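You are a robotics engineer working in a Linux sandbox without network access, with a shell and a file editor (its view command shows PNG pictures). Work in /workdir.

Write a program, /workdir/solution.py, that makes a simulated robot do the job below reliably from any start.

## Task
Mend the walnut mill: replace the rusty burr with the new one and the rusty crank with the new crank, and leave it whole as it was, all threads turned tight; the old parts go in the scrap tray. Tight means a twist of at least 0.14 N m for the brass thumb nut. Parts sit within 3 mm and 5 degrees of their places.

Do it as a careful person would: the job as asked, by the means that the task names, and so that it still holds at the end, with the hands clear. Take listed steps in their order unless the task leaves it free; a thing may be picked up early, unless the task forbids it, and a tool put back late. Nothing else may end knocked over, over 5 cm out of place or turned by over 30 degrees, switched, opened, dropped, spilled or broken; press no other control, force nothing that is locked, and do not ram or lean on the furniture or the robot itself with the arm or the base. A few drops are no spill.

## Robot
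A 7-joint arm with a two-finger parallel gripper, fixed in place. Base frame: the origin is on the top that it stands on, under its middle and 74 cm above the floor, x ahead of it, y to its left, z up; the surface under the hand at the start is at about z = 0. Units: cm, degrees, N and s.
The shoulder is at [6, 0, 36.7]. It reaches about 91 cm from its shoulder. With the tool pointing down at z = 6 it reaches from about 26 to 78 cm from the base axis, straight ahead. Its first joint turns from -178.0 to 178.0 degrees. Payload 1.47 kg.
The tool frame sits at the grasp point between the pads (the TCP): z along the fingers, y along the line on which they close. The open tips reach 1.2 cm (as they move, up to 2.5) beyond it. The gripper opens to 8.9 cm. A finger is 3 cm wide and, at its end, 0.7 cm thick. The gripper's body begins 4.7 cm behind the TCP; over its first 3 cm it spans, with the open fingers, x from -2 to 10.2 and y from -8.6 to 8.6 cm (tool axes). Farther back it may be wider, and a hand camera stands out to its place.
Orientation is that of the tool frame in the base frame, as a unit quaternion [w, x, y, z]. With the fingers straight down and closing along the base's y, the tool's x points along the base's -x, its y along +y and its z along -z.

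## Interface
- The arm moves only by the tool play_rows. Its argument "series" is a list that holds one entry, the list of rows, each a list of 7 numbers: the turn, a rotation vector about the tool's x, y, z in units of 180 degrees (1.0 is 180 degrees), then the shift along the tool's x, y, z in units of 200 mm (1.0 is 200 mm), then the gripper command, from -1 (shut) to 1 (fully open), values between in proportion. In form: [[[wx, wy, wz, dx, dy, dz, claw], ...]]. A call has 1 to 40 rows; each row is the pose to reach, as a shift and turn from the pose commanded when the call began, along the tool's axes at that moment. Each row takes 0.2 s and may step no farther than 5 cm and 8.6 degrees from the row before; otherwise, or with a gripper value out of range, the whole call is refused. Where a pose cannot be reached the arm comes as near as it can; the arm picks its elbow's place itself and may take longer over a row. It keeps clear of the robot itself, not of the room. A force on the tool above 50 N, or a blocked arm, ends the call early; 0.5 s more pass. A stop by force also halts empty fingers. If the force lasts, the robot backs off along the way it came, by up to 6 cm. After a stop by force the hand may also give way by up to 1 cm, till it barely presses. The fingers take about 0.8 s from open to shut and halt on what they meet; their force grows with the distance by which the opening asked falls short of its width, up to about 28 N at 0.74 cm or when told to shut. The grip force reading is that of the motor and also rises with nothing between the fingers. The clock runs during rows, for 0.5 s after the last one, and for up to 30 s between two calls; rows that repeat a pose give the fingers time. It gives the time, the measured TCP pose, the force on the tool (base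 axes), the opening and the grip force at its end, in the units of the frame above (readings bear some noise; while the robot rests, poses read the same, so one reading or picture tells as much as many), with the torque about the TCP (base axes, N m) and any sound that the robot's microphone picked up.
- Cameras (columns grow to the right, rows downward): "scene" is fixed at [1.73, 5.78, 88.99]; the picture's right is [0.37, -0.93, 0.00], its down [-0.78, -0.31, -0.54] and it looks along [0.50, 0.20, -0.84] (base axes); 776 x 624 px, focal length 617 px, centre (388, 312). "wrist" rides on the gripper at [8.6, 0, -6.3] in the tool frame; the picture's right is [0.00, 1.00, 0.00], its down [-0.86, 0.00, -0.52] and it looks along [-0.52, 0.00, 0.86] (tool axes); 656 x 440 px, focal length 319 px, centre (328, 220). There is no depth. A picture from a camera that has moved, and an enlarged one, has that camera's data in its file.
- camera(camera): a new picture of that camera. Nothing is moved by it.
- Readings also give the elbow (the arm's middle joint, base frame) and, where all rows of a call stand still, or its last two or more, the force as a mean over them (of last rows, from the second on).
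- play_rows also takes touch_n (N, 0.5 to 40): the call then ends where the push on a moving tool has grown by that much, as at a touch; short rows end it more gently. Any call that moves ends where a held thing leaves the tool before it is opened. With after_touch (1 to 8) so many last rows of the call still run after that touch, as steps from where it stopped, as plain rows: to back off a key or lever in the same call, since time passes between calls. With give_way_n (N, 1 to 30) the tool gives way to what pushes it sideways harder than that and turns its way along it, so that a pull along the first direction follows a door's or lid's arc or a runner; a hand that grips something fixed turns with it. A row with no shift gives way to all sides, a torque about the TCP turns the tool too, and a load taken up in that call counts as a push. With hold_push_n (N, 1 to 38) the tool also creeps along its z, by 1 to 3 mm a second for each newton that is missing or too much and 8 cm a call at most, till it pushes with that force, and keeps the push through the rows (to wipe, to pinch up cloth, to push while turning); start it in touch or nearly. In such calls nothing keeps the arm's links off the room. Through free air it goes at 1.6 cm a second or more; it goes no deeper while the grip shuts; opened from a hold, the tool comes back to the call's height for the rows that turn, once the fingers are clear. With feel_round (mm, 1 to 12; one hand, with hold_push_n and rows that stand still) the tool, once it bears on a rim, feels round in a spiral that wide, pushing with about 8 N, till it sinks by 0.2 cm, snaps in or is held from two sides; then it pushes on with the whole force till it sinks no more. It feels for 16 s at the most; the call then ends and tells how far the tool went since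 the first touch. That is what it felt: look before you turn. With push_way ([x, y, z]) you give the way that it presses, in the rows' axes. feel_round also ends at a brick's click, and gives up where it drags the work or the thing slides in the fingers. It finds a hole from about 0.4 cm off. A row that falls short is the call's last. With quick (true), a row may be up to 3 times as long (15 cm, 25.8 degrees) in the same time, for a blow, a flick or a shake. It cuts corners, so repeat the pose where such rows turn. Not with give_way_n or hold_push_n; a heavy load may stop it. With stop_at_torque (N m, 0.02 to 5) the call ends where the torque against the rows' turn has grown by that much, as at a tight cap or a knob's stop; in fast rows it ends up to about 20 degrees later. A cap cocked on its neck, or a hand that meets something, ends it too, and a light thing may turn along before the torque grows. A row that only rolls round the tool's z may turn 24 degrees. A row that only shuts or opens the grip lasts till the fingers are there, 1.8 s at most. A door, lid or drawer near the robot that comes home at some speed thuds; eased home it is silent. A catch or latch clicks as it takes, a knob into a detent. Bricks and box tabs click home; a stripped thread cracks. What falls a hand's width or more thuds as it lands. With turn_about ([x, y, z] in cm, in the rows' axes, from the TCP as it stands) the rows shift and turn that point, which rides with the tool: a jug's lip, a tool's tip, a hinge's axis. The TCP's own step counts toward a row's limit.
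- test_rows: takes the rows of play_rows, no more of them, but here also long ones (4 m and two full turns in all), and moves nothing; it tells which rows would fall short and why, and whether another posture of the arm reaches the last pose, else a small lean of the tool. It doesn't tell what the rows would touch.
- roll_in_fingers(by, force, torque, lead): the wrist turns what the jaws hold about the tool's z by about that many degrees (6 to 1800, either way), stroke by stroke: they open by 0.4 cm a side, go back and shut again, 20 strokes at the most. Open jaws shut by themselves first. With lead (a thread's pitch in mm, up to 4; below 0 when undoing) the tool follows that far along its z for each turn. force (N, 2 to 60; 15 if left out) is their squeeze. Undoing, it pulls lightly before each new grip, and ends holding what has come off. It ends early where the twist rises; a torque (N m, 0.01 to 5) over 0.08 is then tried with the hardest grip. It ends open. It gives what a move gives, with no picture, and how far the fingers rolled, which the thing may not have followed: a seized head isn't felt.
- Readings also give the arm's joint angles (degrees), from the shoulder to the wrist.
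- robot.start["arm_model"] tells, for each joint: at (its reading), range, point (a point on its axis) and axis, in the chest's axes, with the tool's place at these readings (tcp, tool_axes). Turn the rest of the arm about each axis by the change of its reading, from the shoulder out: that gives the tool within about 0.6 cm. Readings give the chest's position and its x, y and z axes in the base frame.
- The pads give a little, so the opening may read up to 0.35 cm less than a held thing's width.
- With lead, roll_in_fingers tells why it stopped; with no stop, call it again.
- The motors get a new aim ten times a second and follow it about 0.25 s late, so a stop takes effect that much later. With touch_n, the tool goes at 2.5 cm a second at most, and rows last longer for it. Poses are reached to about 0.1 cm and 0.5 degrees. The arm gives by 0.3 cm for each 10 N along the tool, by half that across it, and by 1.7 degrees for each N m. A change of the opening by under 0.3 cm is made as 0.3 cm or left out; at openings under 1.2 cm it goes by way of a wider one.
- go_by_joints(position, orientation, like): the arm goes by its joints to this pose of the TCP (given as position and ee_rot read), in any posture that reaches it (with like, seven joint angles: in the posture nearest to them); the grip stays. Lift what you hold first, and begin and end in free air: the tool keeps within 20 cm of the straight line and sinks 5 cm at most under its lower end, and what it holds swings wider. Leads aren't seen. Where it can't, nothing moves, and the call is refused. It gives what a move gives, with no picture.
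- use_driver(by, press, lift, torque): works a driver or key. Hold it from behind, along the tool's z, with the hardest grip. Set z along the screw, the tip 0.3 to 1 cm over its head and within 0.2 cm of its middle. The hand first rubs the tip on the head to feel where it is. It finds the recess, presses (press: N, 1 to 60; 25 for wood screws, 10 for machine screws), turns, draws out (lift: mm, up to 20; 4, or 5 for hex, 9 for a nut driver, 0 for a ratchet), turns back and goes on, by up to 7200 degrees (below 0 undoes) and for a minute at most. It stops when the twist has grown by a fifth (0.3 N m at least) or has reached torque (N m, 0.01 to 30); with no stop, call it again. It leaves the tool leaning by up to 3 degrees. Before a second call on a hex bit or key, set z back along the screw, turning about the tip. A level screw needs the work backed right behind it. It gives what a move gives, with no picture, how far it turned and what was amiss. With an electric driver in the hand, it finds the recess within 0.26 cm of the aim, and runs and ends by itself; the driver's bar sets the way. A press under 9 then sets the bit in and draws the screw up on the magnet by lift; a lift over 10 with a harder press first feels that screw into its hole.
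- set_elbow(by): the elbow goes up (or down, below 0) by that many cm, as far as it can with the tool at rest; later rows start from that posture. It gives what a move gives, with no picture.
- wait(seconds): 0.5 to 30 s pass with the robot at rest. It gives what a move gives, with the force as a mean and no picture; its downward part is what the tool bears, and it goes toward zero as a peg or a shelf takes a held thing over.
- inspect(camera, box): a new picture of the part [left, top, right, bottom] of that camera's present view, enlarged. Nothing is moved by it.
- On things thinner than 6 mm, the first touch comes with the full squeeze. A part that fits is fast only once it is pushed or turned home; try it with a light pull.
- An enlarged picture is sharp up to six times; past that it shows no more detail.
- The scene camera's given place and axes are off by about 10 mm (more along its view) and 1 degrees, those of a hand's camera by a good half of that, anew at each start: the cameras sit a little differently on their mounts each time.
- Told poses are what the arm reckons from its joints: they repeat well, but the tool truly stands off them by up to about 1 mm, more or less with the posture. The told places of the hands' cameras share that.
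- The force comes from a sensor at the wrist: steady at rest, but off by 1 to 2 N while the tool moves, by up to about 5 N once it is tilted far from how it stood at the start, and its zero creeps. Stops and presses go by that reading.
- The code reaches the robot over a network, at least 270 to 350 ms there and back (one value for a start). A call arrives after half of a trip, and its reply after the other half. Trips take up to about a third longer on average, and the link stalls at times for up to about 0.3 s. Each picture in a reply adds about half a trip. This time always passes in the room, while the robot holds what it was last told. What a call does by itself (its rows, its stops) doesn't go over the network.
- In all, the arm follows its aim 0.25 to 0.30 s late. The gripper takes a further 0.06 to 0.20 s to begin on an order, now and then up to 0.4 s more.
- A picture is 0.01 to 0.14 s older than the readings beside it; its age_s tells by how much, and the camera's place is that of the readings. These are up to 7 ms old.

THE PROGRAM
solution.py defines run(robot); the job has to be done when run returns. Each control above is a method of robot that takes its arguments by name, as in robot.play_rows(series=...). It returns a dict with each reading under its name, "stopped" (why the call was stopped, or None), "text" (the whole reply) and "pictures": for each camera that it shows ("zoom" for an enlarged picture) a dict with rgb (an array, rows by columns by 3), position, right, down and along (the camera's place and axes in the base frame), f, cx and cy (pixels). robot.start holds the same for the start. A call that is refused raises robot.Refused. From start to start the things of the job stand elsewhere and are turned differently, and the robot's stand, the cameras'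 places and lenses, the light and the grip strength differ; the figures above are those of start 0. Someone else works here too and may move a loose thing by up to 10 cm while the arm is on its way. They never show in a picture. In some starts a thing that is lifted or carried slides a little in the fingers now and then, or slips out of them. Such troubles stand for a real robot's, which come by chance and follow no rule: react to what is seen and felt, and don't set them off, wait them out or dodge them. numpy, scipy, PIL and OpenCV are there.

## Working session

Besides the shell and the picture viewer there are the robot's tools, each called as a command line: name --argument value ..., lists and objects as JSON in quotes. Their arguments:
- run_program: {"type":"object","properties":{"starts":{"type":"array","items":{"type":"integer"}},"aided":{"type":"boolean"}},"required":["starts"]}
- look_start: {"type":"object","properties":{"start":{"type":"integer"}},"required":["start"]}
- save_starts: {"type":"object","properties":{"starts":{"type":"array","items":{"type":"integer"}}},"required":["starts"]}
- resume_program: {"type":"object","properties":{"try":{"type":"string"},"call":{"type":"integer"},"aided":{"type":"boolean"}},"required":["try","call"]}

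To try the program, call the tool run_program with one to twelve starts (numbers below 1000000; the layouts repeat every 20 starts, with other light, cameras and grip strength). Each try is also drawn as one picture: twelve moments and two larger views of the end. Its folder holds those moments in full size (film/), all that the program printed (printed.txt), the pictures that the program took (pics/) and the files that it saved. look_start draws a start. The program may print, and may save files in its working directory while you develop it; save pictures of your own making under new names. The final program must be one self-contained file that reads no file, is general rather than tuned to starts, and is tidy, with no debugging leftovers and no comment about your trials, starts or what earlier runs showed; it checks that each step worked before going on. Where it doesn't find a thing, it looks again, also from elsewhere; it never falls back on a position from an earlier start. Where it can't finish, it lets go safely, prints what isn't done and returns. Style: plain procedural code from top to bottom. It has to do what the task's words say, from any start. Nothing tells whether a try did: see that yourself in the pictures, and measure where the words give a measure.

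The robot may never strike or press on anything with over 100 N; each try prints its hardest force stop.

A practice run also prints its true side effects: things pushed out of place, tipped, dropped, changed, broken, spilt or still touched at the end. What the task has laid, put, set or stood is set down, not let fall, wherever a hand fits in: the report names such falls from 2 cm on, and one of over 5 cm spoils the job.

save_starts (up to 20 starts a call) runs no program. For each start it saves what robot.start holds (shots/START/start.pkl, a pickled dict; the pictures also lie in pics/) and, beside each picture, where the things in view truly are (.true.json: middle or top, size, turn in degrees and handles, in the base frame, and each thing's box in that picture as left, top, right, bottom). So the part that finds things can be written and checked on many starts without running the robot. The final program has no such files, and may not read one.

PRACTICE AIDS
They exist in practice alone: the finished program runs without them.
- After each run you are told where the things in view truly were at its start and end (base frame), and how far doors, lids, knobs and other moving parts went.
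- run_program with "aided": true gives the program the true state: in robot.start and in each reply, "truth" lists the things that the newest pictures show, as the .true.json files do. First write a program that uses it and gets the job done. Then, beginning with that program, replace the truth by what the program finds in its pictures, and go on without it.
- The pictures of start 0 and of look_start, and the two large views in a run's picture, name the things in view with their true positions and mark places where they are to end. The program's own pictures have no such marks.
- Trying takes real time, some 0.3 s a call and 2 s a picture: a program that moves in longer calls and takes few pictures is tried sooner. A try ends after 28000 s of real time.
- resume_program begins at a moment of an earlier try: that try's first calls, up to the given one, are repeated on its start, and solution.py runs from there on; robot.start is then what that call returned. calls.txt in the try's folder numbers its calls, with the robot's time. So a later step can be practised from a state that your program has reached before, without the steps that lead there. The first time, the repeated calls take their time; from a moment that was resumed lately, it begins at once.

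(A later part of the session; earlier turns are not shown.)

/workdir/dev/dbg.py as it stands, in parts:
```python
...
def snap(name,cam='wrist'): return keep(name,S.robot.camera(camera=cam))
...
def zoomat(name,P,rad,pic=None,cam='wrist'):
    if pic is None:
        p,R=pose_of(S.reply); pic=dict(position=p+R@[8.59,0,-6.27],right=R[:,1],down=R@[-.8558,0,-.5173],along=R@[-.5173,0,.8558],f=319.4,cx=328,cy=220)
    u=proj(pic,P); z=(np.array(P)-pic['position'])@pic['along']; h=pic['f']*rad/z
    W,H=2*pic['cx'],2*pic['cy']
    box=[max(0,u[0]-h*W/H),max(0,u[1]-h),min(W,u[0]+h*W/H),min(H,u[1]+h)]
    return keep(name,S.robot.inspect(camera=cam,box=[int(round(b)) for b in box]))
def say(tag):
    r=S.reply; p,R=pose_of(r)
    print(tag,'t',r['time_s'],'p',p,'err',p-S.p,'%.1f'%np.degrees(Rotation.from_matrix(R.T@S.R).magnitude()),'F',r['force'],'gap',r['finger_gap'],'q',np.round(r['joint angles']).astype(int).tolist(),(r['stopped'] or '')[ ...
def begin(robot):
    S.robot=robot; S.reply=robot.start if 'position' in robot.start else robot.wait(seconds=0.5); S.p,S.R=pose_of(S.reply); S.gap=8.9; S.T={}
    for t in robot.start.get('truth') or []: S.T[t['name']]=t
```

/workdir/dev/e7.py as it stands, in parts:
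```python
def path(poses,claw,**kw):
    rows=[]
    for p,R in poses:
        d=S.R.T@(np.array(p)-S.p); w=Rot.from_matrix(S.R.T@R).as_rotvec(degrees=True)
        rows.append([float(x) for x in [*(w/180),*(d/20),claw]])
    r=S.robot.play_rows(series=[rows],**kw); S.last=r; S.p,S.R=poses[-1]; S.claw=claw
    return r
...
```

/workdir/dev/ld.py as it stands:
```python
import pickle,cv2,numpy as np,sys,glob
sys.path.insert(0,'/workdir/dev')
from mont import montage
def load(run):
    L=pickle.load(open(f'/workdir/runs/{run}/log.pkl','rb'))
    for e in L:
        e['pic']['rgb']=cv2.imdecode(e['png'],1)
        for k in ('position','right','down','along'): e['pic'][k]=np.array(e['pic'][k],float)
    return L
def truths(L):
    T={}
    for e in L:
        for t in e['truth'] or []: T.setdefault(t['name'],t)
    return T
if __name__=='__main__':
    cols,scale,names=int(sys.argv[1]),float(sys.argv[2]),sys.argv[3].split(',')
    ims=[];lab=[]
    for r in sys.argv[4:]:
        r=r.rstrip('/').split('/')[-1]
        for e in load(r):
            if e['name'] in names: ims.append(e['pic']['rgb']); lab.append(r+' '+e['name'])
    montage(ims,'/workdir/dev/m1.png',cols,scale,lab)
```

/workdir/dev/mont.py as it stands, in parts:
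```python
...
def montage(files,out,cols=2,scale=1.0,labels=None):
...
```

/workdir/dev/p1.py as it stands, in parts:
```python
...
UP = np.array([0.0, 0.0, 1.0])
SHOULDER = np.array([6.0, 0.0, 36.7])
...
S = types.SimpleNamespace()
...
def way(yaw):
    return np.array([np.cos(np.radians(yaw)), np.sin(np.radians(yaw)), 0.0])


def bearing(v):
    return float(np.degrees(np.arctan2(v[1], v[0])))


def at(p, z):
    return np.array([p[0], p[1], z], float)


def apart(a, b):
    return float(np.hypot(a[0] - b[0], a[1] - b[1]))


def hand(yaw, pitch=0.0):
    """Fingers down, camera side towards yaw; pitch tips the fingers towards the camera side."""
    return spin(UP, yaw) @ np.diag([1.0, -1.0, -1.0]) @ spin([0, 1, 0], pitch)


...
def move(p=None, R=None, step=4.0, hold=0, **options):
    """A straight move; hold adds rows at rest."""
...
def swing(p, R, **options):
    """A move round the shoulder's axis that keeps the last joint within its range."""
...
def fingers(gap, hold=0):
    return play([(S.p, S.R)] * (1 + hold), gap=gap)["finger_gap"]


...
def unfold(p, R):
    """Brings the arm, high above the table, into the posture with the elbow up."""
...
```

```bash
cd /workdir && python3 dev/ld.py 3 0.6 nut 039_start0 039_start16 && cat dev/mont.py && cat dev/lib0.py | head -80
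```

```text
import sys,json,numpy as np
from PIL import Image,ImageDraw
def montage(files,out,cols=2,scale=1.0,labels=None):
    ims=[Image.open(f).convert('RGB') if isinstance(f,str) else Image.fromarray(f) for f in files]
    ims=[i.resize((int(i.width*scale),int(i.height*scale)),Image.LANCZOS) for i in ims]
    w=max(i.width for i in ims);h=max(i.height for i in ims)
    rows=(len(ims)+cols-1)//cols
    M=Image.new('RGB',(w*cols,h*rows))
    for k,i in enumerate(ims):
        M.paste(i,((k%cols)*w,(k//cols)*h))
        if labels: ImageDraw.Draw(M).text(((k%cols)*w+3,(k//cols)*h+3),str(labels[k]),fill=(255,255,0))
    M.save(out)
if __name__=='__main__':
    montage(sys.argv[4:],sys.argv[1],int(sys.argv[2]),float(sys.argv[3]),[f[-28:] for f in sys.argv[4:]])
import numpy as np, pickle, json, os
from scipy.spatial.transform import Rotation as Rot
np.set_printoptions(precision=3,suppress=True,linewidth=160)
def quatR(q): return Rot.from_quat([q[1],q[2],q[3],q[0]]).as_matrix()
def Rquat(R):
    x,y,z,w=Rot.from_matrix(R).as_quat(); return [w,x,y,z]
def rz(a): return Rot.from_euler('z',a,degrees=True).as_matrix()
def ry(a): return Rot.from_euler('y',a,degrees=True).as_matrix()
def rx(a): return Rot.from_euler('x',a,degrees=True).as_matrix()
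def down(yaw,pitch=0,roll=0):
    # tool x points along yaw; pitch>0 tips the fingers toward tool x
    return rz(yaw)@np.diag([1.,-1,-1])@ry(pitch)@rx(roll)
class S: pass
def init(robot):
    S.robot=robot; S.last=robot.start; S.claw=1.0; S.log=[]
    S.p=np.array(S.last['position']); S.R=quatR(S.last['ee_rot'])
def note(r,tag=''):
    S.last=r
    R=quatR(r['ee_rot'])
    print(tag,'t',r['time_s'],'p',r['position'],'yaw %.1f'%np.degrees(np.arctan2(R[1,0],R[0,0])),'F',r['force'],'M',r['moment'],'gap',r['finger_gap'],r['grasp_force'],'q',np.round(r['joint angles']).astype(int).tolist(),r['stopped'] or '')
    return r
def sync():
    S.p=np.array(S.last['position']); S.R=quatR(S.last['ee_rot'])
def rows_to(p,R,claw,step=4.0,turn=8.0,hold=0):
    d=S.R.T@(np.array(p)-S.p); w=Rot.from_matrix(S.R.T@R).as_rotvec(degrees=True)
    n=max(1,int(np.ceil(max(np.linalg.norm(d)/step,np.linalg.norm(w)/turn))))
    rows=[[*(w*k/n/180),*(d*k/n/20),claw] for k in range(1,n+1)]
    return [[float(x) for x in r] for r in rows+[rows[-1]]*hold]
def move(p=None,R=None,claw=None,step=4.0,hold=0,tag='move',**kw):
    p=S.p if p is None else np.array(p,float); R=S.R if R is None else R
    if claw is not None: S.claw=claw
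    r=S.robot.play_rows(series=[rows_to(p,R,S.claw,step,hold=hold)],**kw)
    note(r,tag)
    if r['stopped'] or kw.get('hold_push_n') or kw.get('give_way_n') or np.linalg.norm(p-r['position'])>0.6: sync()
    else: S.p,S.R=p,R
    return r
def jgo(p,R,like=None):
    kw={} if like is None else {'like':[float(x) for x in like]}
    r=S.robot.go_by_joints(position=[float(x) for x in p],orientation=[float(x) for x in Rquat(R)],**kw)
    note(r,'jgo'); S.p,S.R=np.array(p,float),R
    return r
def gap2claw(g): return float(np.clip(g/8.9*2-1,-1,1))
def proj(pic,P):
    d=np.array(P,float)-pic['position']; z=d@pic['along']
    return np.stack([pic['cx']+pic['f']*(d@pic['right'])/z,pic['cy']+pic['f']*(d@pic['down'])/z],-1)
def keep(r,name):
    S.log.append((name,{k:v for k,v in r.items()})); pickle.dump(S.log,open('log.pkl','wb'))
def snap(cam='wrist',name=''):
    r=S.robot.camera(camera=cam); keep(r,name); return r['pictures'][cam]
def zoom(pic,P,rad,cam='wrist',name=''):
    u=proj(pic,P); z=(np.array(P)-pic['position'])@pic['along']; h=pic['f']*rad/z
    H,W=pic['rgb'].shape[:2]
    box=[max(0,u[0]-h*W/H),max(0,u[1]-h),min(W,u[0]+h*W/H),min(H,u[1]+h)]
    r=S.robot.inspect(camera=cam,box=[int(round(b)) for b in box]); keep(r,name); return r['pictures']['zoom']
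def truth(name,r=None):
    t=(r or S.robot.start)['truth']
    if isinstance(t,dict): t=t['things']
    for x in t:
        if x['name']==name: return x
def extra(r):
    skip=('time_s','position','ee_rot','force','moment','finger_gap','grasp_force','joint angles','elbow','chest','joints allow')
    t=[l for l in r['text'].split('\n') if not l.startswith(skip)]
    if t: print('   >>',' | '.join(t))
def tr(*names):
    r=S.robot.camera(camera='scene'); d={x['name']:x for x in r['truth']}
    r=S.robot.camera(camera='wrist'); d.update({x['name']:x for x in r['truth']})
    for n in names:
        for k,x in d.items():
            if n in k: print('   T',k,x.get('centre'),'yaw',x['yaw'],'tilt',x.get('tilt'),x.get('foot_top_z'))
    return d
def tip(g): return 1.2+np.sqrt(5.5**2-(3.5465-(8.89-g)/2)**2)-4.204
def roll(**kw):
    r=S.robot.roll_in_fingers(**kw); note(r,'roll'); extra(r); sync(); S.claw=gap2claw(r['finger_gap']); return r
def spin(deg,claw=None,step=24,**kw):
    if claw is not None: S.claw=claw
    n=int(np.ceil(abs(deg)/step))
    rows=[[0,0,deg*k/n/180,0,0,0,S.claw] for k in range(1,n+1)]
    r=S.robot.play_rows(series=[rows],**kw); note(r,'spin'); extra(r)
    if r['stopped']: sync()
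    else: S.R=S.R@rz(deg)
```

View /workdir/dev/m1.png

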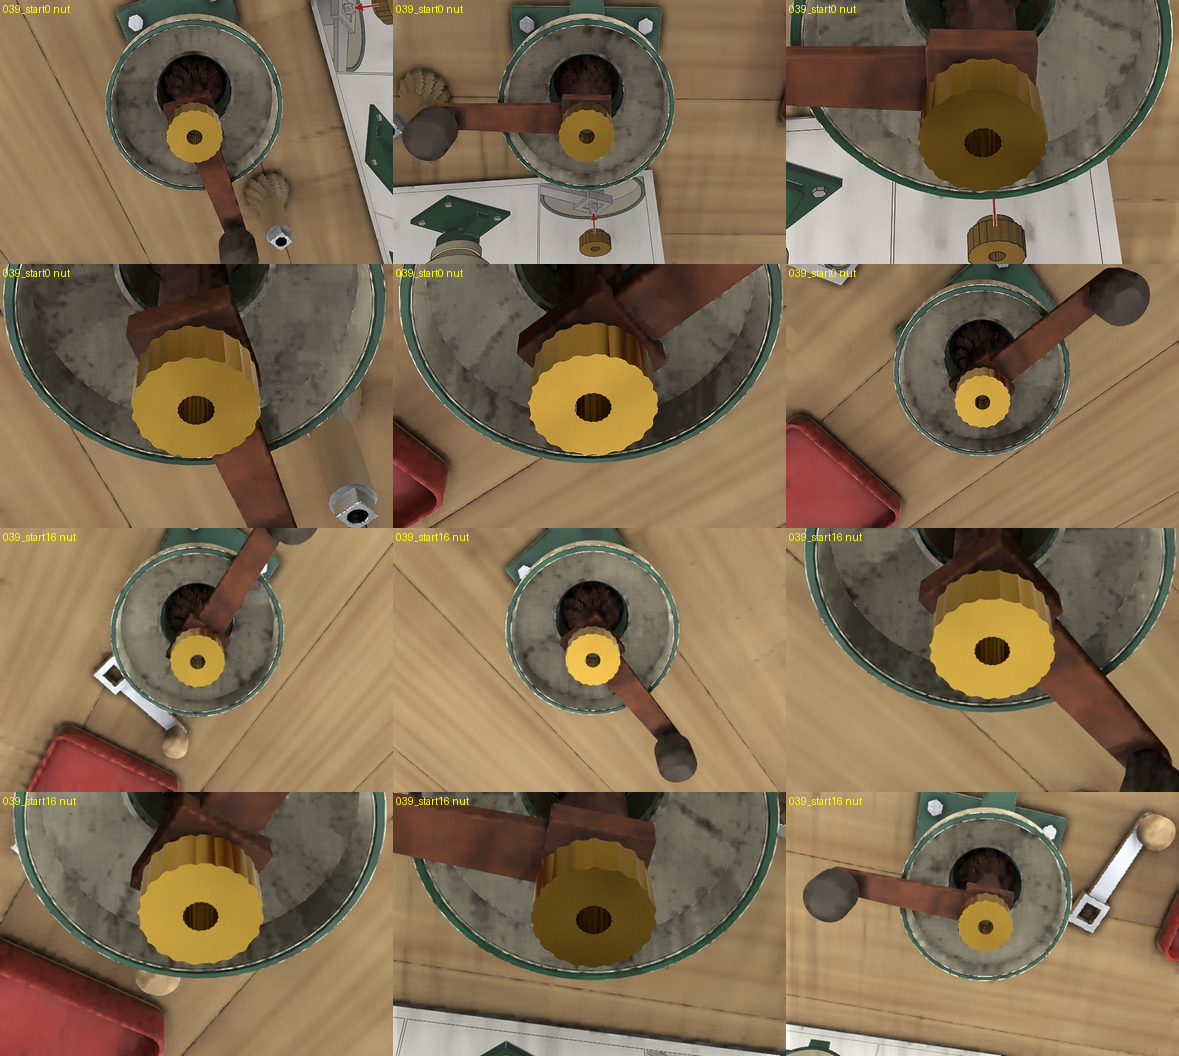

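```bash
cd /workdir && python3 dev/ld.py 4 0.5 "new burr full,new burr,new crank full,new crank" 039_start0 039_start3 039_start8 039_start16
```

```text
(no output)
```

View /workdir/dev/m1.png

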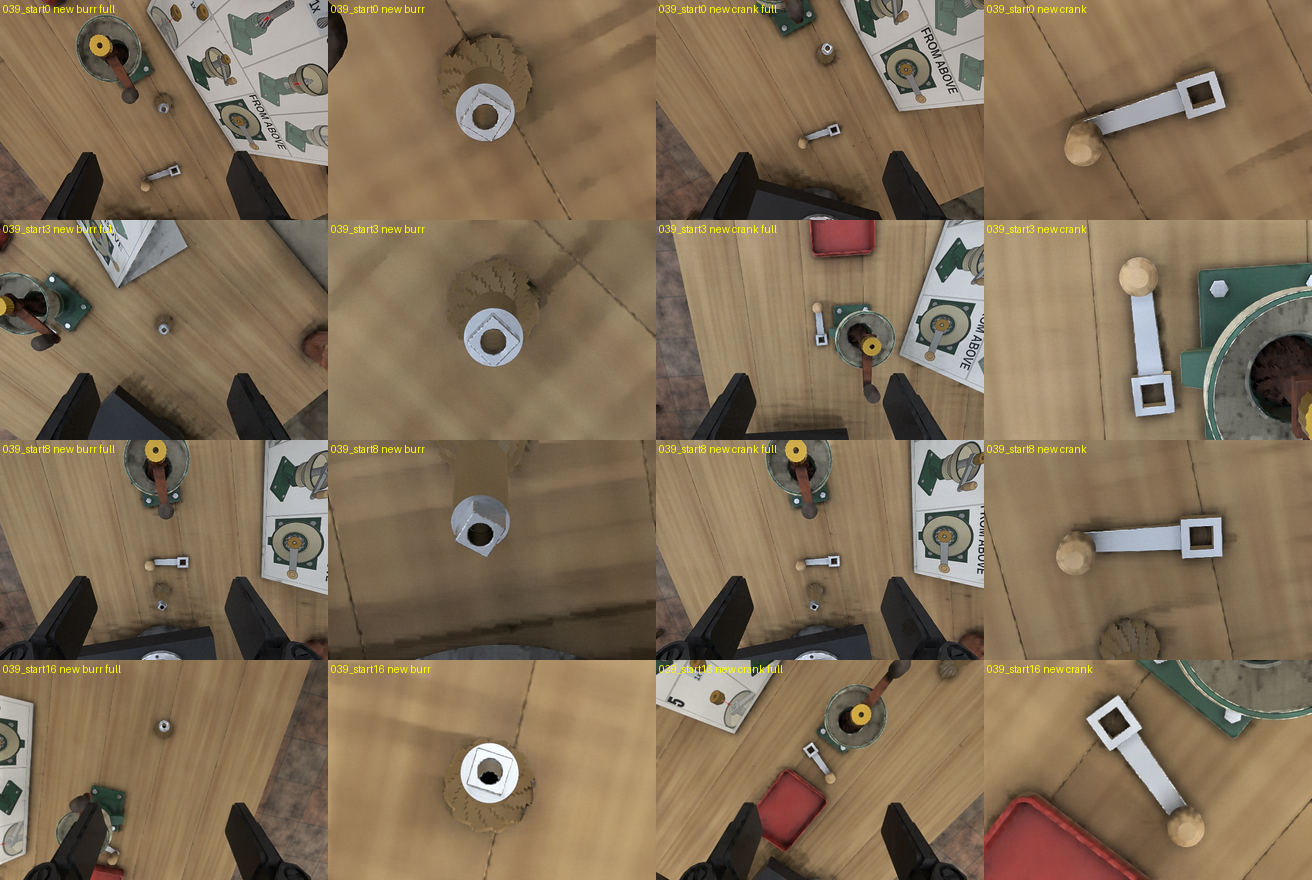

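```bash
cd /workdir && cat > dev/e2.py <<'EOF'
def run(robot):
    begin(robot)
    c=robot.start['pictures']['scene']; p=np.array(c['position']); a=np.array(c['along']); rt=np.array(c['right']); dn=np.array(c['down'])
    c0=p+a*55
    az=bearing(c0-SHOULDER)
    unfold(at(SHOULDER+40*way(az),45),hand(az,31))
    for name,z,y in (('xz',rt,a),('yz',rt,dn),('yz2',rt,-dn)):
        R=np.stack([np.cross(y,z),y,z],1); u,_,v=np.linalg.svd(R); R=u@v
        P=p+a*58+rt*12+UP*4
        x,yy,zz,w=Rotation.from_matrix(R).as_quat()
        try:
            S.reply=robot.go_by_joints(position=P.tolist(),orientation=[w,x,yy,zz]); S.p,S.R=P,R
        except Exception as e:
            print(name,e); continue
        fingers(4.0,hold=1); say(name)
        pic=snap('s','scene'); zoomat(name,P-R[:,2]*12,18,pic=pic,cam='scene')
EOF
cat dev/p1.py dev/dbg.py dev/e2.py > solution.py
```

```text
(no output)
```

run_program --starts '[0]' --aided true

```text
start 0: the program ran to its end; ended at 24 s after 15 calls; force stops 0; side effects: none; picture: runs/040_start0/film.png
truly, at the start (base frame, cm): new burr middle [46.4, 11.4, 4.4], turned -16.0 degrees; enamel hopper middle [54.5, 23.3, 9.8], turned -135.0 degrees; new crank middle [26.6, 6.7, 2.3], turned 126.0 degrees; brass thumb nut middle [54.5, 23.3, 15.3], turned -135.0 degrees; rusty burr middle [54.5, 23.3, 9.9], turned -135.0 degrees; rusty crank middle [51.5, 20.4, 15.5], turned -135.0 degrees; scrap top [72.1, 43.8, 0.4], turned -135.0 degrees; leaflet middle [59.8, -1.3, 13.3], turned -130.0 degrees
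truly, at the end (base frame, cm): new crank middle [26.6, 6.7, 2.3], turned 126.0 degrees; scrap top [72.1, 43.8, 0.4], turned -135.0 degrees; leaflet middle [59.8, -1.3, 13.3], turned -130.0 degrees
xz t 11.5 p [35.13  6.26 44.1 ] err [-0.03  0.05  0.  ] 0.3 F [-1.4, -2.4, -1.4] gap 3.99 q [61, -10, 0, 141, -62, 118, -99] 
yz t 16.4 p [35.13  6.24 44.12] err [-0.03  0.03  0.02] 0.2 F [-1.3, -2.8, -1.5] gap 3.99 q [142, -34, -70, 138, -69, 147, -175] 
yz2 t 22.9 p [35.17  6.25 44.09] err [ 0.01  0.04 -0.01] 0.3 F [-1.2, -2.3, -1.4] gap 3.99 q [41, -10, 19, 141, -61, 116, -10]
```

```bash
cd /workdir && cat > dev/t1.py <<'EOF'
import sys; sys.path.insert(0,'/workdir/dev')
from ld import *
L=load('040_start0'); ims=[]
for e in L:
    if e['name'] not in('xz','yz','yz2'): continue
    pic=e['pic']; R=e['R']; p=e['p']
    # orthophoto in the tool plane
    zs,xs=np.meshgrid(np.arange(5,-36,-1/15),np.arange(13,-13,-1/15))
    ax=R[:,0] if e['name']=='xz' else R[:,1]
    P=p+zs[...,None]*R[:,2]+xs[...,None]*ax
    d=P-pic['position']; z=d@pic['along']
    u=(pic['cx']+pic['f']*(d@pic['right'])/z).astype('f4'); v=(pic['cy']+pic['f']*(d@pic['down'])/z).astype('f4')
    im=cv2.remap(pic['rgb'],u,v,cv2.INTER_LINEAR); im=(255*(im/255.)**0.6).astype('u1')
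    for k in range(5,-36,-5): x=int((5-k)*15); im[::4,x]=(0,255,255); cv2.putText(im,str(k),(x+2,12),0,.4,(255,255,0))
    for k in range(10,-13,-5): y=int((13-k)*15); im[y,::4]=(0,255,255); cv2.putText(im,str(k),(2,y-2),0,.4,(255,255,0))
    ims.append(im)
montage(ims,'/workdir/dev/m1.png',2,1.0)
EOF
python3 dev/t1.py
```

```text
(no output)
```

View /workdir/dev/m1.png

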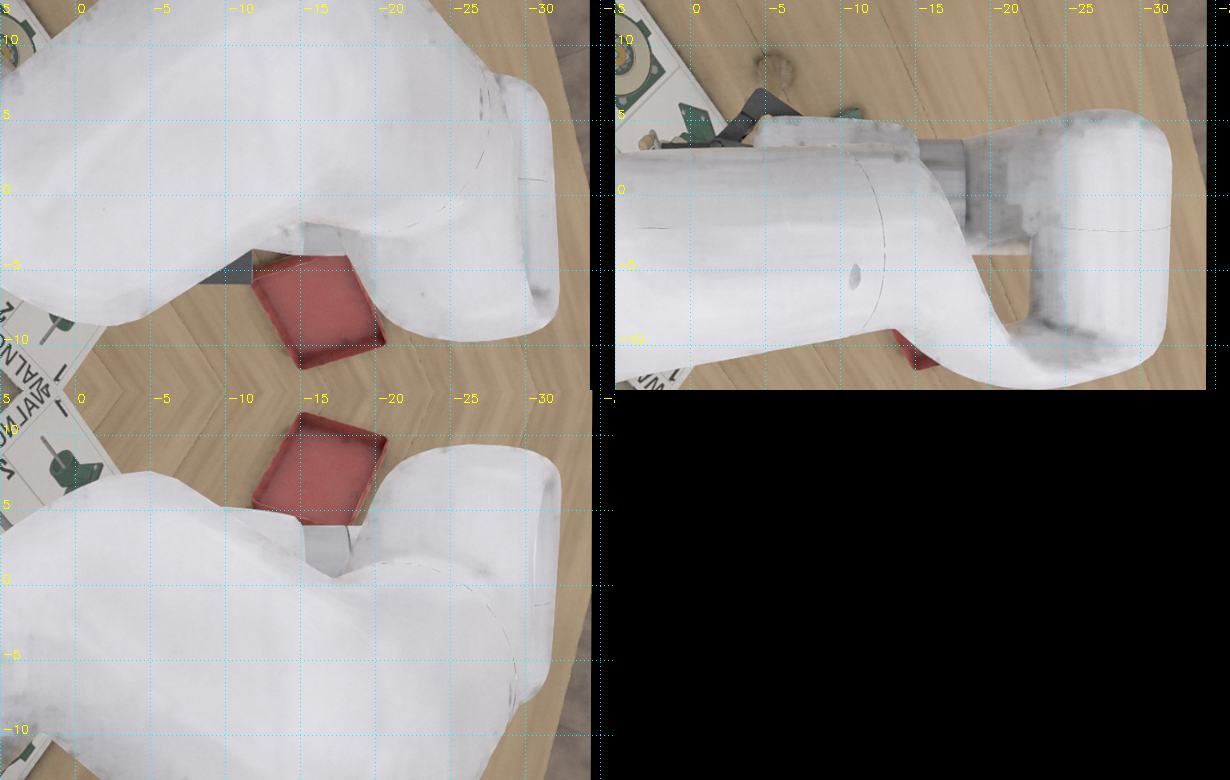

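```bash
cd /workdir && sed -i "s/for name,z,y in .*/for name,z,y in (('xz',-dn,a),('yz',-dn,rt),('yz2',-dn,-rt)):/; s/P=p+a\*58+rt\*12+UP\*4/P=p+a*64-dn*24/" dev/e2.py && cat dev/p1.py dev/dbg.py dev/e2.py > solution.py
```

```text
(no output)
```

run_program --starts '[0]' --aided true

```text
start 0: the program ran to its end; ended at 8 s after 6 calls; force stops 0; side effects: none; picture: runs/041_start0/film.png
truly, at the start (base frame, cm): new burr middle [46.4, 11.4, 4.4], turned -16.0 degrees; enamel hopper middle [54.5, 23.3, 9.8], turned -135.0 degrees; new crank middle [26.6, 6.7, 2.3], turned 126.0 degrees; brass thumb nut middle [54.5, 23.3, 15.3], turned -135.0 degrees; rusty burr middle [54.5, 23.3, 9.9], turned -135.0 degrees; rusty crank middle [51.5, 20.4, 15.5], turned -135.0 degrees; scrap top [72.1, 43.8, 0.4], turned -135.0 degrees; leaflet middle [59.8, -1.3, 13.3], turned -130.0 degrees
truly, at the end (base frame, cm): new burr middle [46.4, 11.4, 4.4], turned -16.0 degrees; enamel hopper middle [54.5, 23.3, 9.8], turned -135.0 degrees; new crank middle [26.6, 6.7, 2.3], turned 126.0 degrees; brass thumb nut middle [54.5, 23.3, 15.3], turned -135.0 degrees; rusty burr middle [54.5, 23.3, 9.9], turned -135.0 degrees; rusty crank middle [51.5, 20.4, 15.5], turned -135.0 degrees; scrap top [72.1, 43.8, 0.4], turned -135.0 degrees
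xz it found no way there; nothing moved
yz it found no way there; nothing moved
yz2 it found no way there; nothing moved
```

```bash
cd /workdir && sed -i "s/040_start0/041_start0/" dev/t1.py && python3 dev/t1.py
```

```text
Traceback (most recent call last):
  File "/workdir/dev/t1.py", line 3, in <module>
    L=load('041_start0'); ims=[]
  File "/workdir/dev/ld.py", line 5, in load
    L=pickle.load(open(f'/workdir/runs/{run}/log.pkl','rb'))
                  ~~~~^^^^^^^^^^^^^^^^^^^^^^^^^^^^^^^^^^^^^
FileNotFoundError: [Errno 2] No such file or directory: '/workdir/runs/041_start0/log.pkl'
```

View /workdir/dev/m1.png

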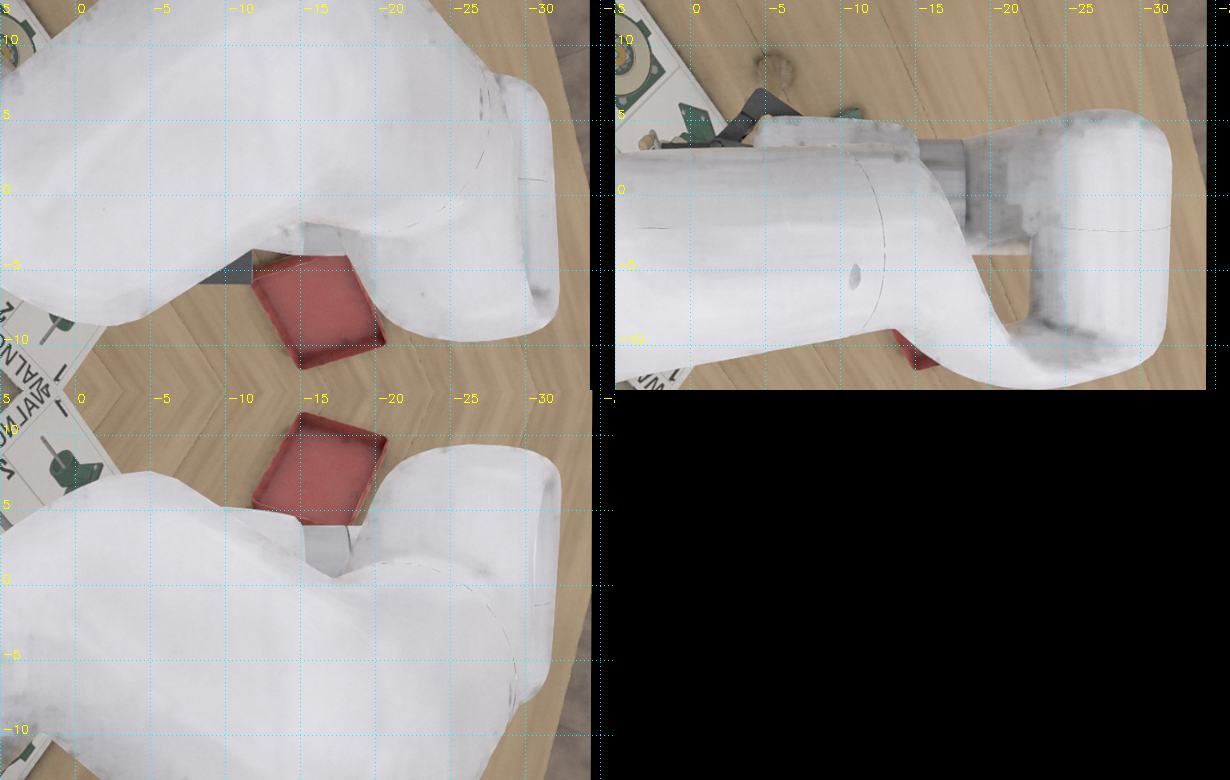

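```bash
cd /workdir && cat > dev/e1.py <<'EOF'
def run(robot):
    begin(robot)
    c=robot.start['pictures']['scene']; p=np.array(c['position']); a=np.array(c['along'])
    aim=p+a*(12-p[2])/a[2]; az=bearing(aim-SHOULDER); r=np.clip(apart(aim,SHOULDER),36,44)
    c0=at(SHOULDER+r*way(az),45)
    unfold(c0,hand(az,31))
    for u,v,pitch in [(-8,0,22),(-8,16,22),(12,16,34),(12,0,34),(12,-16,34),(-8,-16,22)]:
        move(c0+u*way(az)+v*way(az+90),hand(az,pitch),hold=1); snap('row')
    snap('scene','scene')
    T=S.T; m=at(T['brass thumb nut']['centre'],16.3); az=bearing(m-SHOULDER)
    for z,turn,off in [(32,0,0),(32,0,12),(32,0,-12),(32,120,0),(21,120,0),(21,0,0),(21,-120,0),(32,-120,0)]:
        swing(at(m,z)+off*way(az+90),hand(az+turn))
        if z==32: snap('millfull')
        zoomat('nut',m,3.0 if z<25 else 4.2)
    for name in ('new burr','new crank'):
        t=T[name]; c=np.array(t['centre']); az=bearing(c-SHOULDER); r=apart(c,SHOULDER)
        c[2]=8.7 if 'burr' in name else 1
        rr=np.clip(r,26,62)
        swing(at(SHOULDER+rr*way(az),32),hand(az,20 if r>26 else 8))
        snap(name+' full'); zoomat(name,c,4 if 'burr' in name else 7.5)
EOF
cat dev/p1.py dev/dbg.py dev/e1.py > solution.py
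```

```text
(no output)
```

run_program --starts '[0,1,2,3,4,5,6,7,8,9]' --aided true

```text
start 0: the program ran to its end; ended at 58 s after 43 calls; force stops 0; side effects: none; picture: runs/042_start0/film.png
truly, at the start (base frame, cm): new burr middle [46.4, 11.4, 4.4], turned -16.0 degrees; enamel hopper middle [54.5, 23.3, 9.8], turned -135.0 degrees; new crank middle [26.6, 6.7, 2.3], turned 126.0 degrees; brass thumb nut middle [54.5, 23.3, 15.3], turned -135.0 degrees; rusty burr middle [54.5, 23.3, 9.9], turned -135.0 degrees; rusty crank middle [51.5, 20.4, 15.5], turned -135.0 degrees; scrap top [72.1, 43.8, 0.4], turned -135.0 degrees; leaflet middle [59.8, -1.3, 13.3], turned -130.0 degrees
truly, at the end (base frame, cm): new burr middle [46.4, 11.4, 4.4], turned -16.0 degrees; enamel hopper middle [54.5, 23.3, 9.8], turned -135.0 degrees; new crank middle [26.6, 6.7, 2.3], turned 126.0 degrees; brass thumb nut middle [54.5, 23.3, 15.3], turned -135.0 degrees; rusty burr middle [54.5, 23.3, 9.9], turned -135.0 degrees; rusty crank middle [51.5, 20.4, 15.5], turned -135.0 degrees; scrap top [72.1, 43.8, 0.4], turned -135.0 degrees; leaflet middle [59.8, -1.3, 13.3], turned -130.0 degrees

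start 1: the program ran to its end; ended at 63 s after 43 calls; force stops 0; side effects: none; picture: runs/042_start1/film.png
truly, at the start (base frame, cm): new burr middle [41.1, 18.9, 4.4], turned 86.0 degrees; enamel hopper middle [43.8, 33.9, 9.8], turned -135.0 degrees; new crank middle [28.0, 38.7, 2.3], turned -68.0 degrees; brass thumb nut middle [43.8, 33.9, 15.3], turned -135.0 degrees; rusty burr middle [43.8, 33.9, 9.9], turned -135.0 degrees; rusty crank middle [40.9, 31.0, 15.5], turned -135.0 degrees; scrap top [61.5, 54.4, 0.4], turned -135.0 degrees
truly, at the end (base frame, cm): new burr middle [41.1, 18.9, 4.4], turned 86.0 degrees; enamel hopper middle [43.8, 33.9, 9.8], turned -135.0 degrees; new crank middle [28.0, 38.7, 2.3], turned -68.0 degrees; brass thumb nut middle [43.8, 33.9, 15.3], turned -135.0 degrees; rusty burr middle [43.8, 33.9, 9.9], turned -135.0 degrees; rusty crank middle [40.9, 31.0, 15.5], turned -135.0 degrees; scrap top [61.5, 54.4, 0.4], turned -135.0 degrees

start 2: the program ran to its end; ended at 61 s after 43 calls; force stops 0; side effects: none; picture: runs/042_start2/film.png
truly, at the start (base frame, cm): new burr middle [40.0, 4.8, 4.4], turned -51.0 degrees; enamel hopper middle [50.9, 26.9, 9.8], turned -135.0 degrees; new crank middle [28.8, 16.5, 2.3], turned -30.0 degrees; brass thumb nut middle [50.9, 26.9, 15.3], turned -135.0 degrees; rusty burr middle [50.9, 26.9, 9.9], turned -135.0 degrees; rusty crank middle [48.0, 24.0, 15.5], turned -135.0 degrees; scrap top [68.6, 47.4, 0.4], turned -135.0 degrees
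truly, at the end (base frame, cm): new burr middle [40.0, 4.8, 4.4], turned -51.0 degrees; enamel hopper middle [50.9, 26.9, 9.8], turned -135.0 degrees; new crank middle [28.8, 16.5, 2.3], turned -30.0 degrees; brass thumb nut middle [50.9, 26.9, 15.3], turned -135.0 degrees; rusty burr middle [50.9, 26.9, 9.9], turned -135.0 degrees; rusty crank middle [48.0, 24.0, 15.5], turned -135.0 degrees; scrap top [68.6, 47.4, 0.4], turned -135.0 degrees

start 3: the program ran to its end; ended at 63 s after 43 calls; force stops 0; side effects: none; picture: runs/042_start3/film.png
truly, at the start (base frame, cm): new burr middle [30.5, 23.1, 4.4], turned 180.0 degrees; enamel hopper middle [17.0, 45.0, 9.8], turned -90.0 degrees; new crank middle [8.8, 46.7, 2.3], turned 93.0 degrees; brass thumb nut middle [17.0, 45.0, 15.3], turned -90.0 degrees; rusty burr middle [17.0, 45.0, 9.9], turned -90.0 degrees; rusty crank middle [17.0, 40.9, 15.5], turned -90.0 degrees; scrap top [15.0, 72.0, 0.4], turned -90.0 degrees
truly, at the end (base frame, cm): new burr middle [30.5, 23.1, 4.4], turned 180.0 degrees; enamel hopper middle [17.0, 45.0, 9.8], turned -90.0 degrees; new crank middle [8.8, 46.7, 2.3], turned 93.0 degrees; brass thumb nut middle [17.0, 45.0, 15.3], turned -90.0 degrees; rusty burr middle [17.0, 45.0, 9.9], turned -90.0 degrees; rusty crank middle [17.0, 40.9, 15.5], turned -90.0 degrees; scrap top [15.0, 72.0, 0.4], turned -90.0 degrees; scrap tray middle [15.0, 72.0, 1.4], turned -90.0 degrees; leaflet middle [44.5, 54.5, 13.3], turned -107.0 degrees

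start 4: the program ran to its end; ended at 62 s after 43 calls; force stops 0; side effects: none; picture: runs/042_start4/film.png
truly, at the start (base frame, cm): new burr middle [44.7, 6.9, 4.4], turned 135.0 degrees; enamel hopper middle [54.5, 23.3, 9.8], turned -135.0 degrees; new crank middle [54.2, 10.5, 2.3], turned 102.0 degrees; brass thumb nut middle [54.5, 23.3, 15.3], turned -135.0 degrees; rusty burr middle [54.5, 23.3, 9.9], turned -135.0 degrees; rusty crank middle [51.5, 20.4, 15.5], turned -135.0 degrees; scrap top [72.1, 43.8, 0.4], turned -135.0 degrees; leaflet middle [63.8, -7.4, 13.3], turned -137.0 degrees; clay flower pot middle [41.7, -41.7, 4.9], turned -135.0 degrees
truly, at the end (base frame, cm): new burr middle [44.7, 6.9, 4.4], turned 135.0 degrees; enamel hopper middle [54.5, 23.3, 9.8], turned -135.0 degrees; new crank middle [54.2, 10.5, 2.3], turned 102.0 degrees; brass thumb nut middle [54.5, 23.3, 15.3], turned -135.0 degrees; rusty burr middle [54.5, 23.3, 9.9], turned -135.0 degrees; rusty crank middle [51.5, 20.4, 15.5], turned -135.0 degrees; scrap top [72.1, 43.8, 0.4], turned -135.0 degrees; leaflet middle [63.8, -7.4, 13.3], turned -137.0 degrees

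start 5: the program ran to its end; ended at 65 s after 43 calls; force stops 0; side effects: none; picture: runs/042_start5/film.png
truly, at the start (base frame, cm): new burr middle [36.4, 30.1, 4.4], turned -112.0 degrees; enamel hopper middle [50.9, 19.8, 9.8], turned -135.0 degrees; new crank middle [48.0, 1.8, 2.3], turned -109.0 degrees; brass thumb nut middle [50.9, 19.8, 15.3], turned -135.0 degrees; rusty burr middle [50.9, 19.8, 9.9], turned -135.0 degrees; rusty crank middle [48.0, 16.9, 15.5], turned -135.0 degrees; scrap top [68.6, 40.3, 0.4], turned -135.0 degrees
truly, at the end (base frame, cm): new burr middle [36.4, 30.1, 4.4], turned -112.0 degrees; enamel hopper middle [50.9, 19.8, 9.8], turned -135.0 degrees; new crank middle [48.0, 1.8, 2.3], turned -109.0 degrees; brass thumb nut middle [50.9, 19.8, 15.3], turned -135.0 degrees; rusty burr middle [50.9, 19.8, 9.9], turned -135.0 degrees; rusty crank middle [48.0, 16.9, 15.5], turned -135.0 degrees; scrap top [68.6, 40.3, 0.4], turned -135.0 degrees; leaflet middle [74.1, -1.7, 13.3], turned -141.0 degrees

start 6: the program ran to its end; ended at 57 s after 43 calls; force stops 0; side effects: none; picture: runs/042_start6/film.png
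truly, at the start (base frame, cm): new burr middle [51.1, 12.7, 4.4], turned 113.0 degrees; enamel hopper middle [43.8, 19.8, 9.8], turned -135.0 degrees; new crank middle [30.3, 12.9, 2.3], turned 82.0 degrees; brass thumb nut middle [43.8, 19.8, 15.3], turned -135.0 degrees; rusty burr middle [43.8, 19.8, 9.9], turned -135.0 degrees; rusty crank middle [40.9, 16.9, 15.5], turned -135.0 degrees; scrap top [61.5, 40.3, 0.4], turned -135.0 degrees; scrap tray middle [61.5, 40.3, 1.4], turned -135.0 degrees
truly, at the end (base frame, cm): new burr middle [51.1, 12.7, 4.4], turned 113.0 degrees; enamel hopper middle [43.8, 19.8, 9.8], turned -135.0 degrees; new crank middle [30.3, 12.9, 2.3], turned 82.0 degrees; brass thumb nut middle [43.8, 19.8, 15.3], turned -135.0 degrees; rusty burr middle [43.8, 19.8, 9.9], turned -135.0 degrees; rusty crank middle [40.9, 16.9, 15.5], turned -135.0 degrees; scrap top [61.5, 40.3, 0.4], turned -135.0 degrees; leaflet middle [59.8, -4.8, 13.3], turned -137.0 degrees

start 7: the program ran to its end; ended at 60 s after 43 calls; force stops 0; side effects: none; picture: runs/042_start7/film.png
truly, at the start (base frame, cm): new burr middle [25.7, 19.3, 4.4], turned -32.0 degrees; enamel hopper middle [54.4, 23.3, 9.8], turned -135.0 degrees; new crank middle [60.7, 11.8, 2.3], turned -15.0 degrees; brass thumb nut middle [54.4, 23.3, 15.3], turned -135.0 degrees; rusty burr middle [54.4, 23.3, 9.9], turned -135.0 degrees; rusty crank middle [51.5, 20.4, 15.5], turned -135.0 degrees; scrap top [72.1, 43.8, 0.4], turned -135.0 degrees
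truly, at the end (base frame, cm): new burr middle [25.7, 19.3, 4.4], turned -32.0 degrees; enamel hopper middle [54.4, 23.3, 9.8], turned -135.0 degrees; new crank middle [60.7, 11.8, 2.3], turned -15.0 degrees; brass thumb nut middle [54.4, 23.3, 15.3], turned -135.0 degrees; rusty burr middle [54.4, 23.3, 9.9], turned -135.0 degrees; rusty crank middle [51.5, 20.4, 15.5], turned -135.0 degrees; scrap top [72.1, 43.8, 0.4], turned -135.0 degrees; leaflet middle [73.4, -1.2, 13.3], turned -134.0 degrees

start 8: the program ran to its end; ended at 61 s after 43 calls; force stops 0; side effects: none; picture: runs/042_start8/film.png
truly, at the start (base frame, cm): new burr middle [21.7, -2.9, 4.4], turned -40.0 degrees; enamel hopper middle [50.0, -7.0, 9.8], turned 180.0 degrees; new crank middle [29.4, -5.5, 2.3], turned 80.0 degrees; brass thumb nut middle [50.0, -7.0, 15.3], turned -180.0 degrees; rusty burr middle [50.0, -7.0, 9.9], turned 180.0 degrees; rusty crank middle [45.9, -7.0, 15.5], turned -180.0 degrees; scrap top [77.0, -5.0, 0.4], turned 180.0 degrees; leaflet middle [41.1, -41.0, 13.3], turned 175.0 degrees
truly, at the end (base frame, cm): new burr middle [21.7, -2.9, 4.4], turned -40.0 degrees; enamel hopper middle [50.0, -7.0, 9.8], turned 180.0 degrees; new crank middle [29.4, -5.5, 2.3], turned 80.0 degrees; brass thumb nut middle [50.0, -7.0, 15.3], turned -180.0 degrees; rusty burr middle [50.0, -7.0, 9.9], turned 180.0 degrees; rusty crank middle [45.9, -7.0, 15.5], turned -180.0 degrees; scrap top [77.0, -5.0, 0.4], turned 180.0 degrees; leaflet middle [41.1, -41.0, 13.3], turned 175.0 degrees

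start 9: the program ran to its end; ended at 63 s after 43 calls; force stops 0; side effects: none; picture: runs/042_start9/film.png
truly, at the start (base frame, cm): new burr middle [43.3, 11.7, 4.4], turned 47.0 degrees; enamel hopper middle [43.8, 26.9, 9.8], turned -135.0 degrees; new crank middle [33.3, 3.4, 2.3], turned -113.0 degrees; brass thumb nut middle [43.8, 26.9, 15.3], turned -135.0 degrees; rusty burr middle [43.8, 26.9, 9.9], turned -135.0 degrees; rusty crank middle [40.9, 24.0, 15.5], turned -135.0 degrees; scrap top [61.5, 47.4, 0.4], turned -135.0 degrees; leaflet middle [66.2, 10.6, 13.3], turned -138.0 degrees
truly, at the end (base frame, cm): new burr middle [43.3, 11.7, 4.4], turned 47.0 degrees; enamel hopper middle [43.8, 26.9, 9.8], turned -135.0 degrees; new crank middle [33.3, 3.4, 2.3], turned -113.0 degrees; brass thumb nut middle [43.8, 26.9, 15.3], turned -135.0 degrees; rusty burr middle [43.8, 26.9, 9.9], turned -135.0 degrees; rusty crank middle [40.9, 24.0, 15.5], turned -135.0 degrees; scrap top [61.5, 47.4, 0.4], turned -135.0 degrees; leaflet middle [66.2, 10.6, 13.3], turned -138.0 degrees
```

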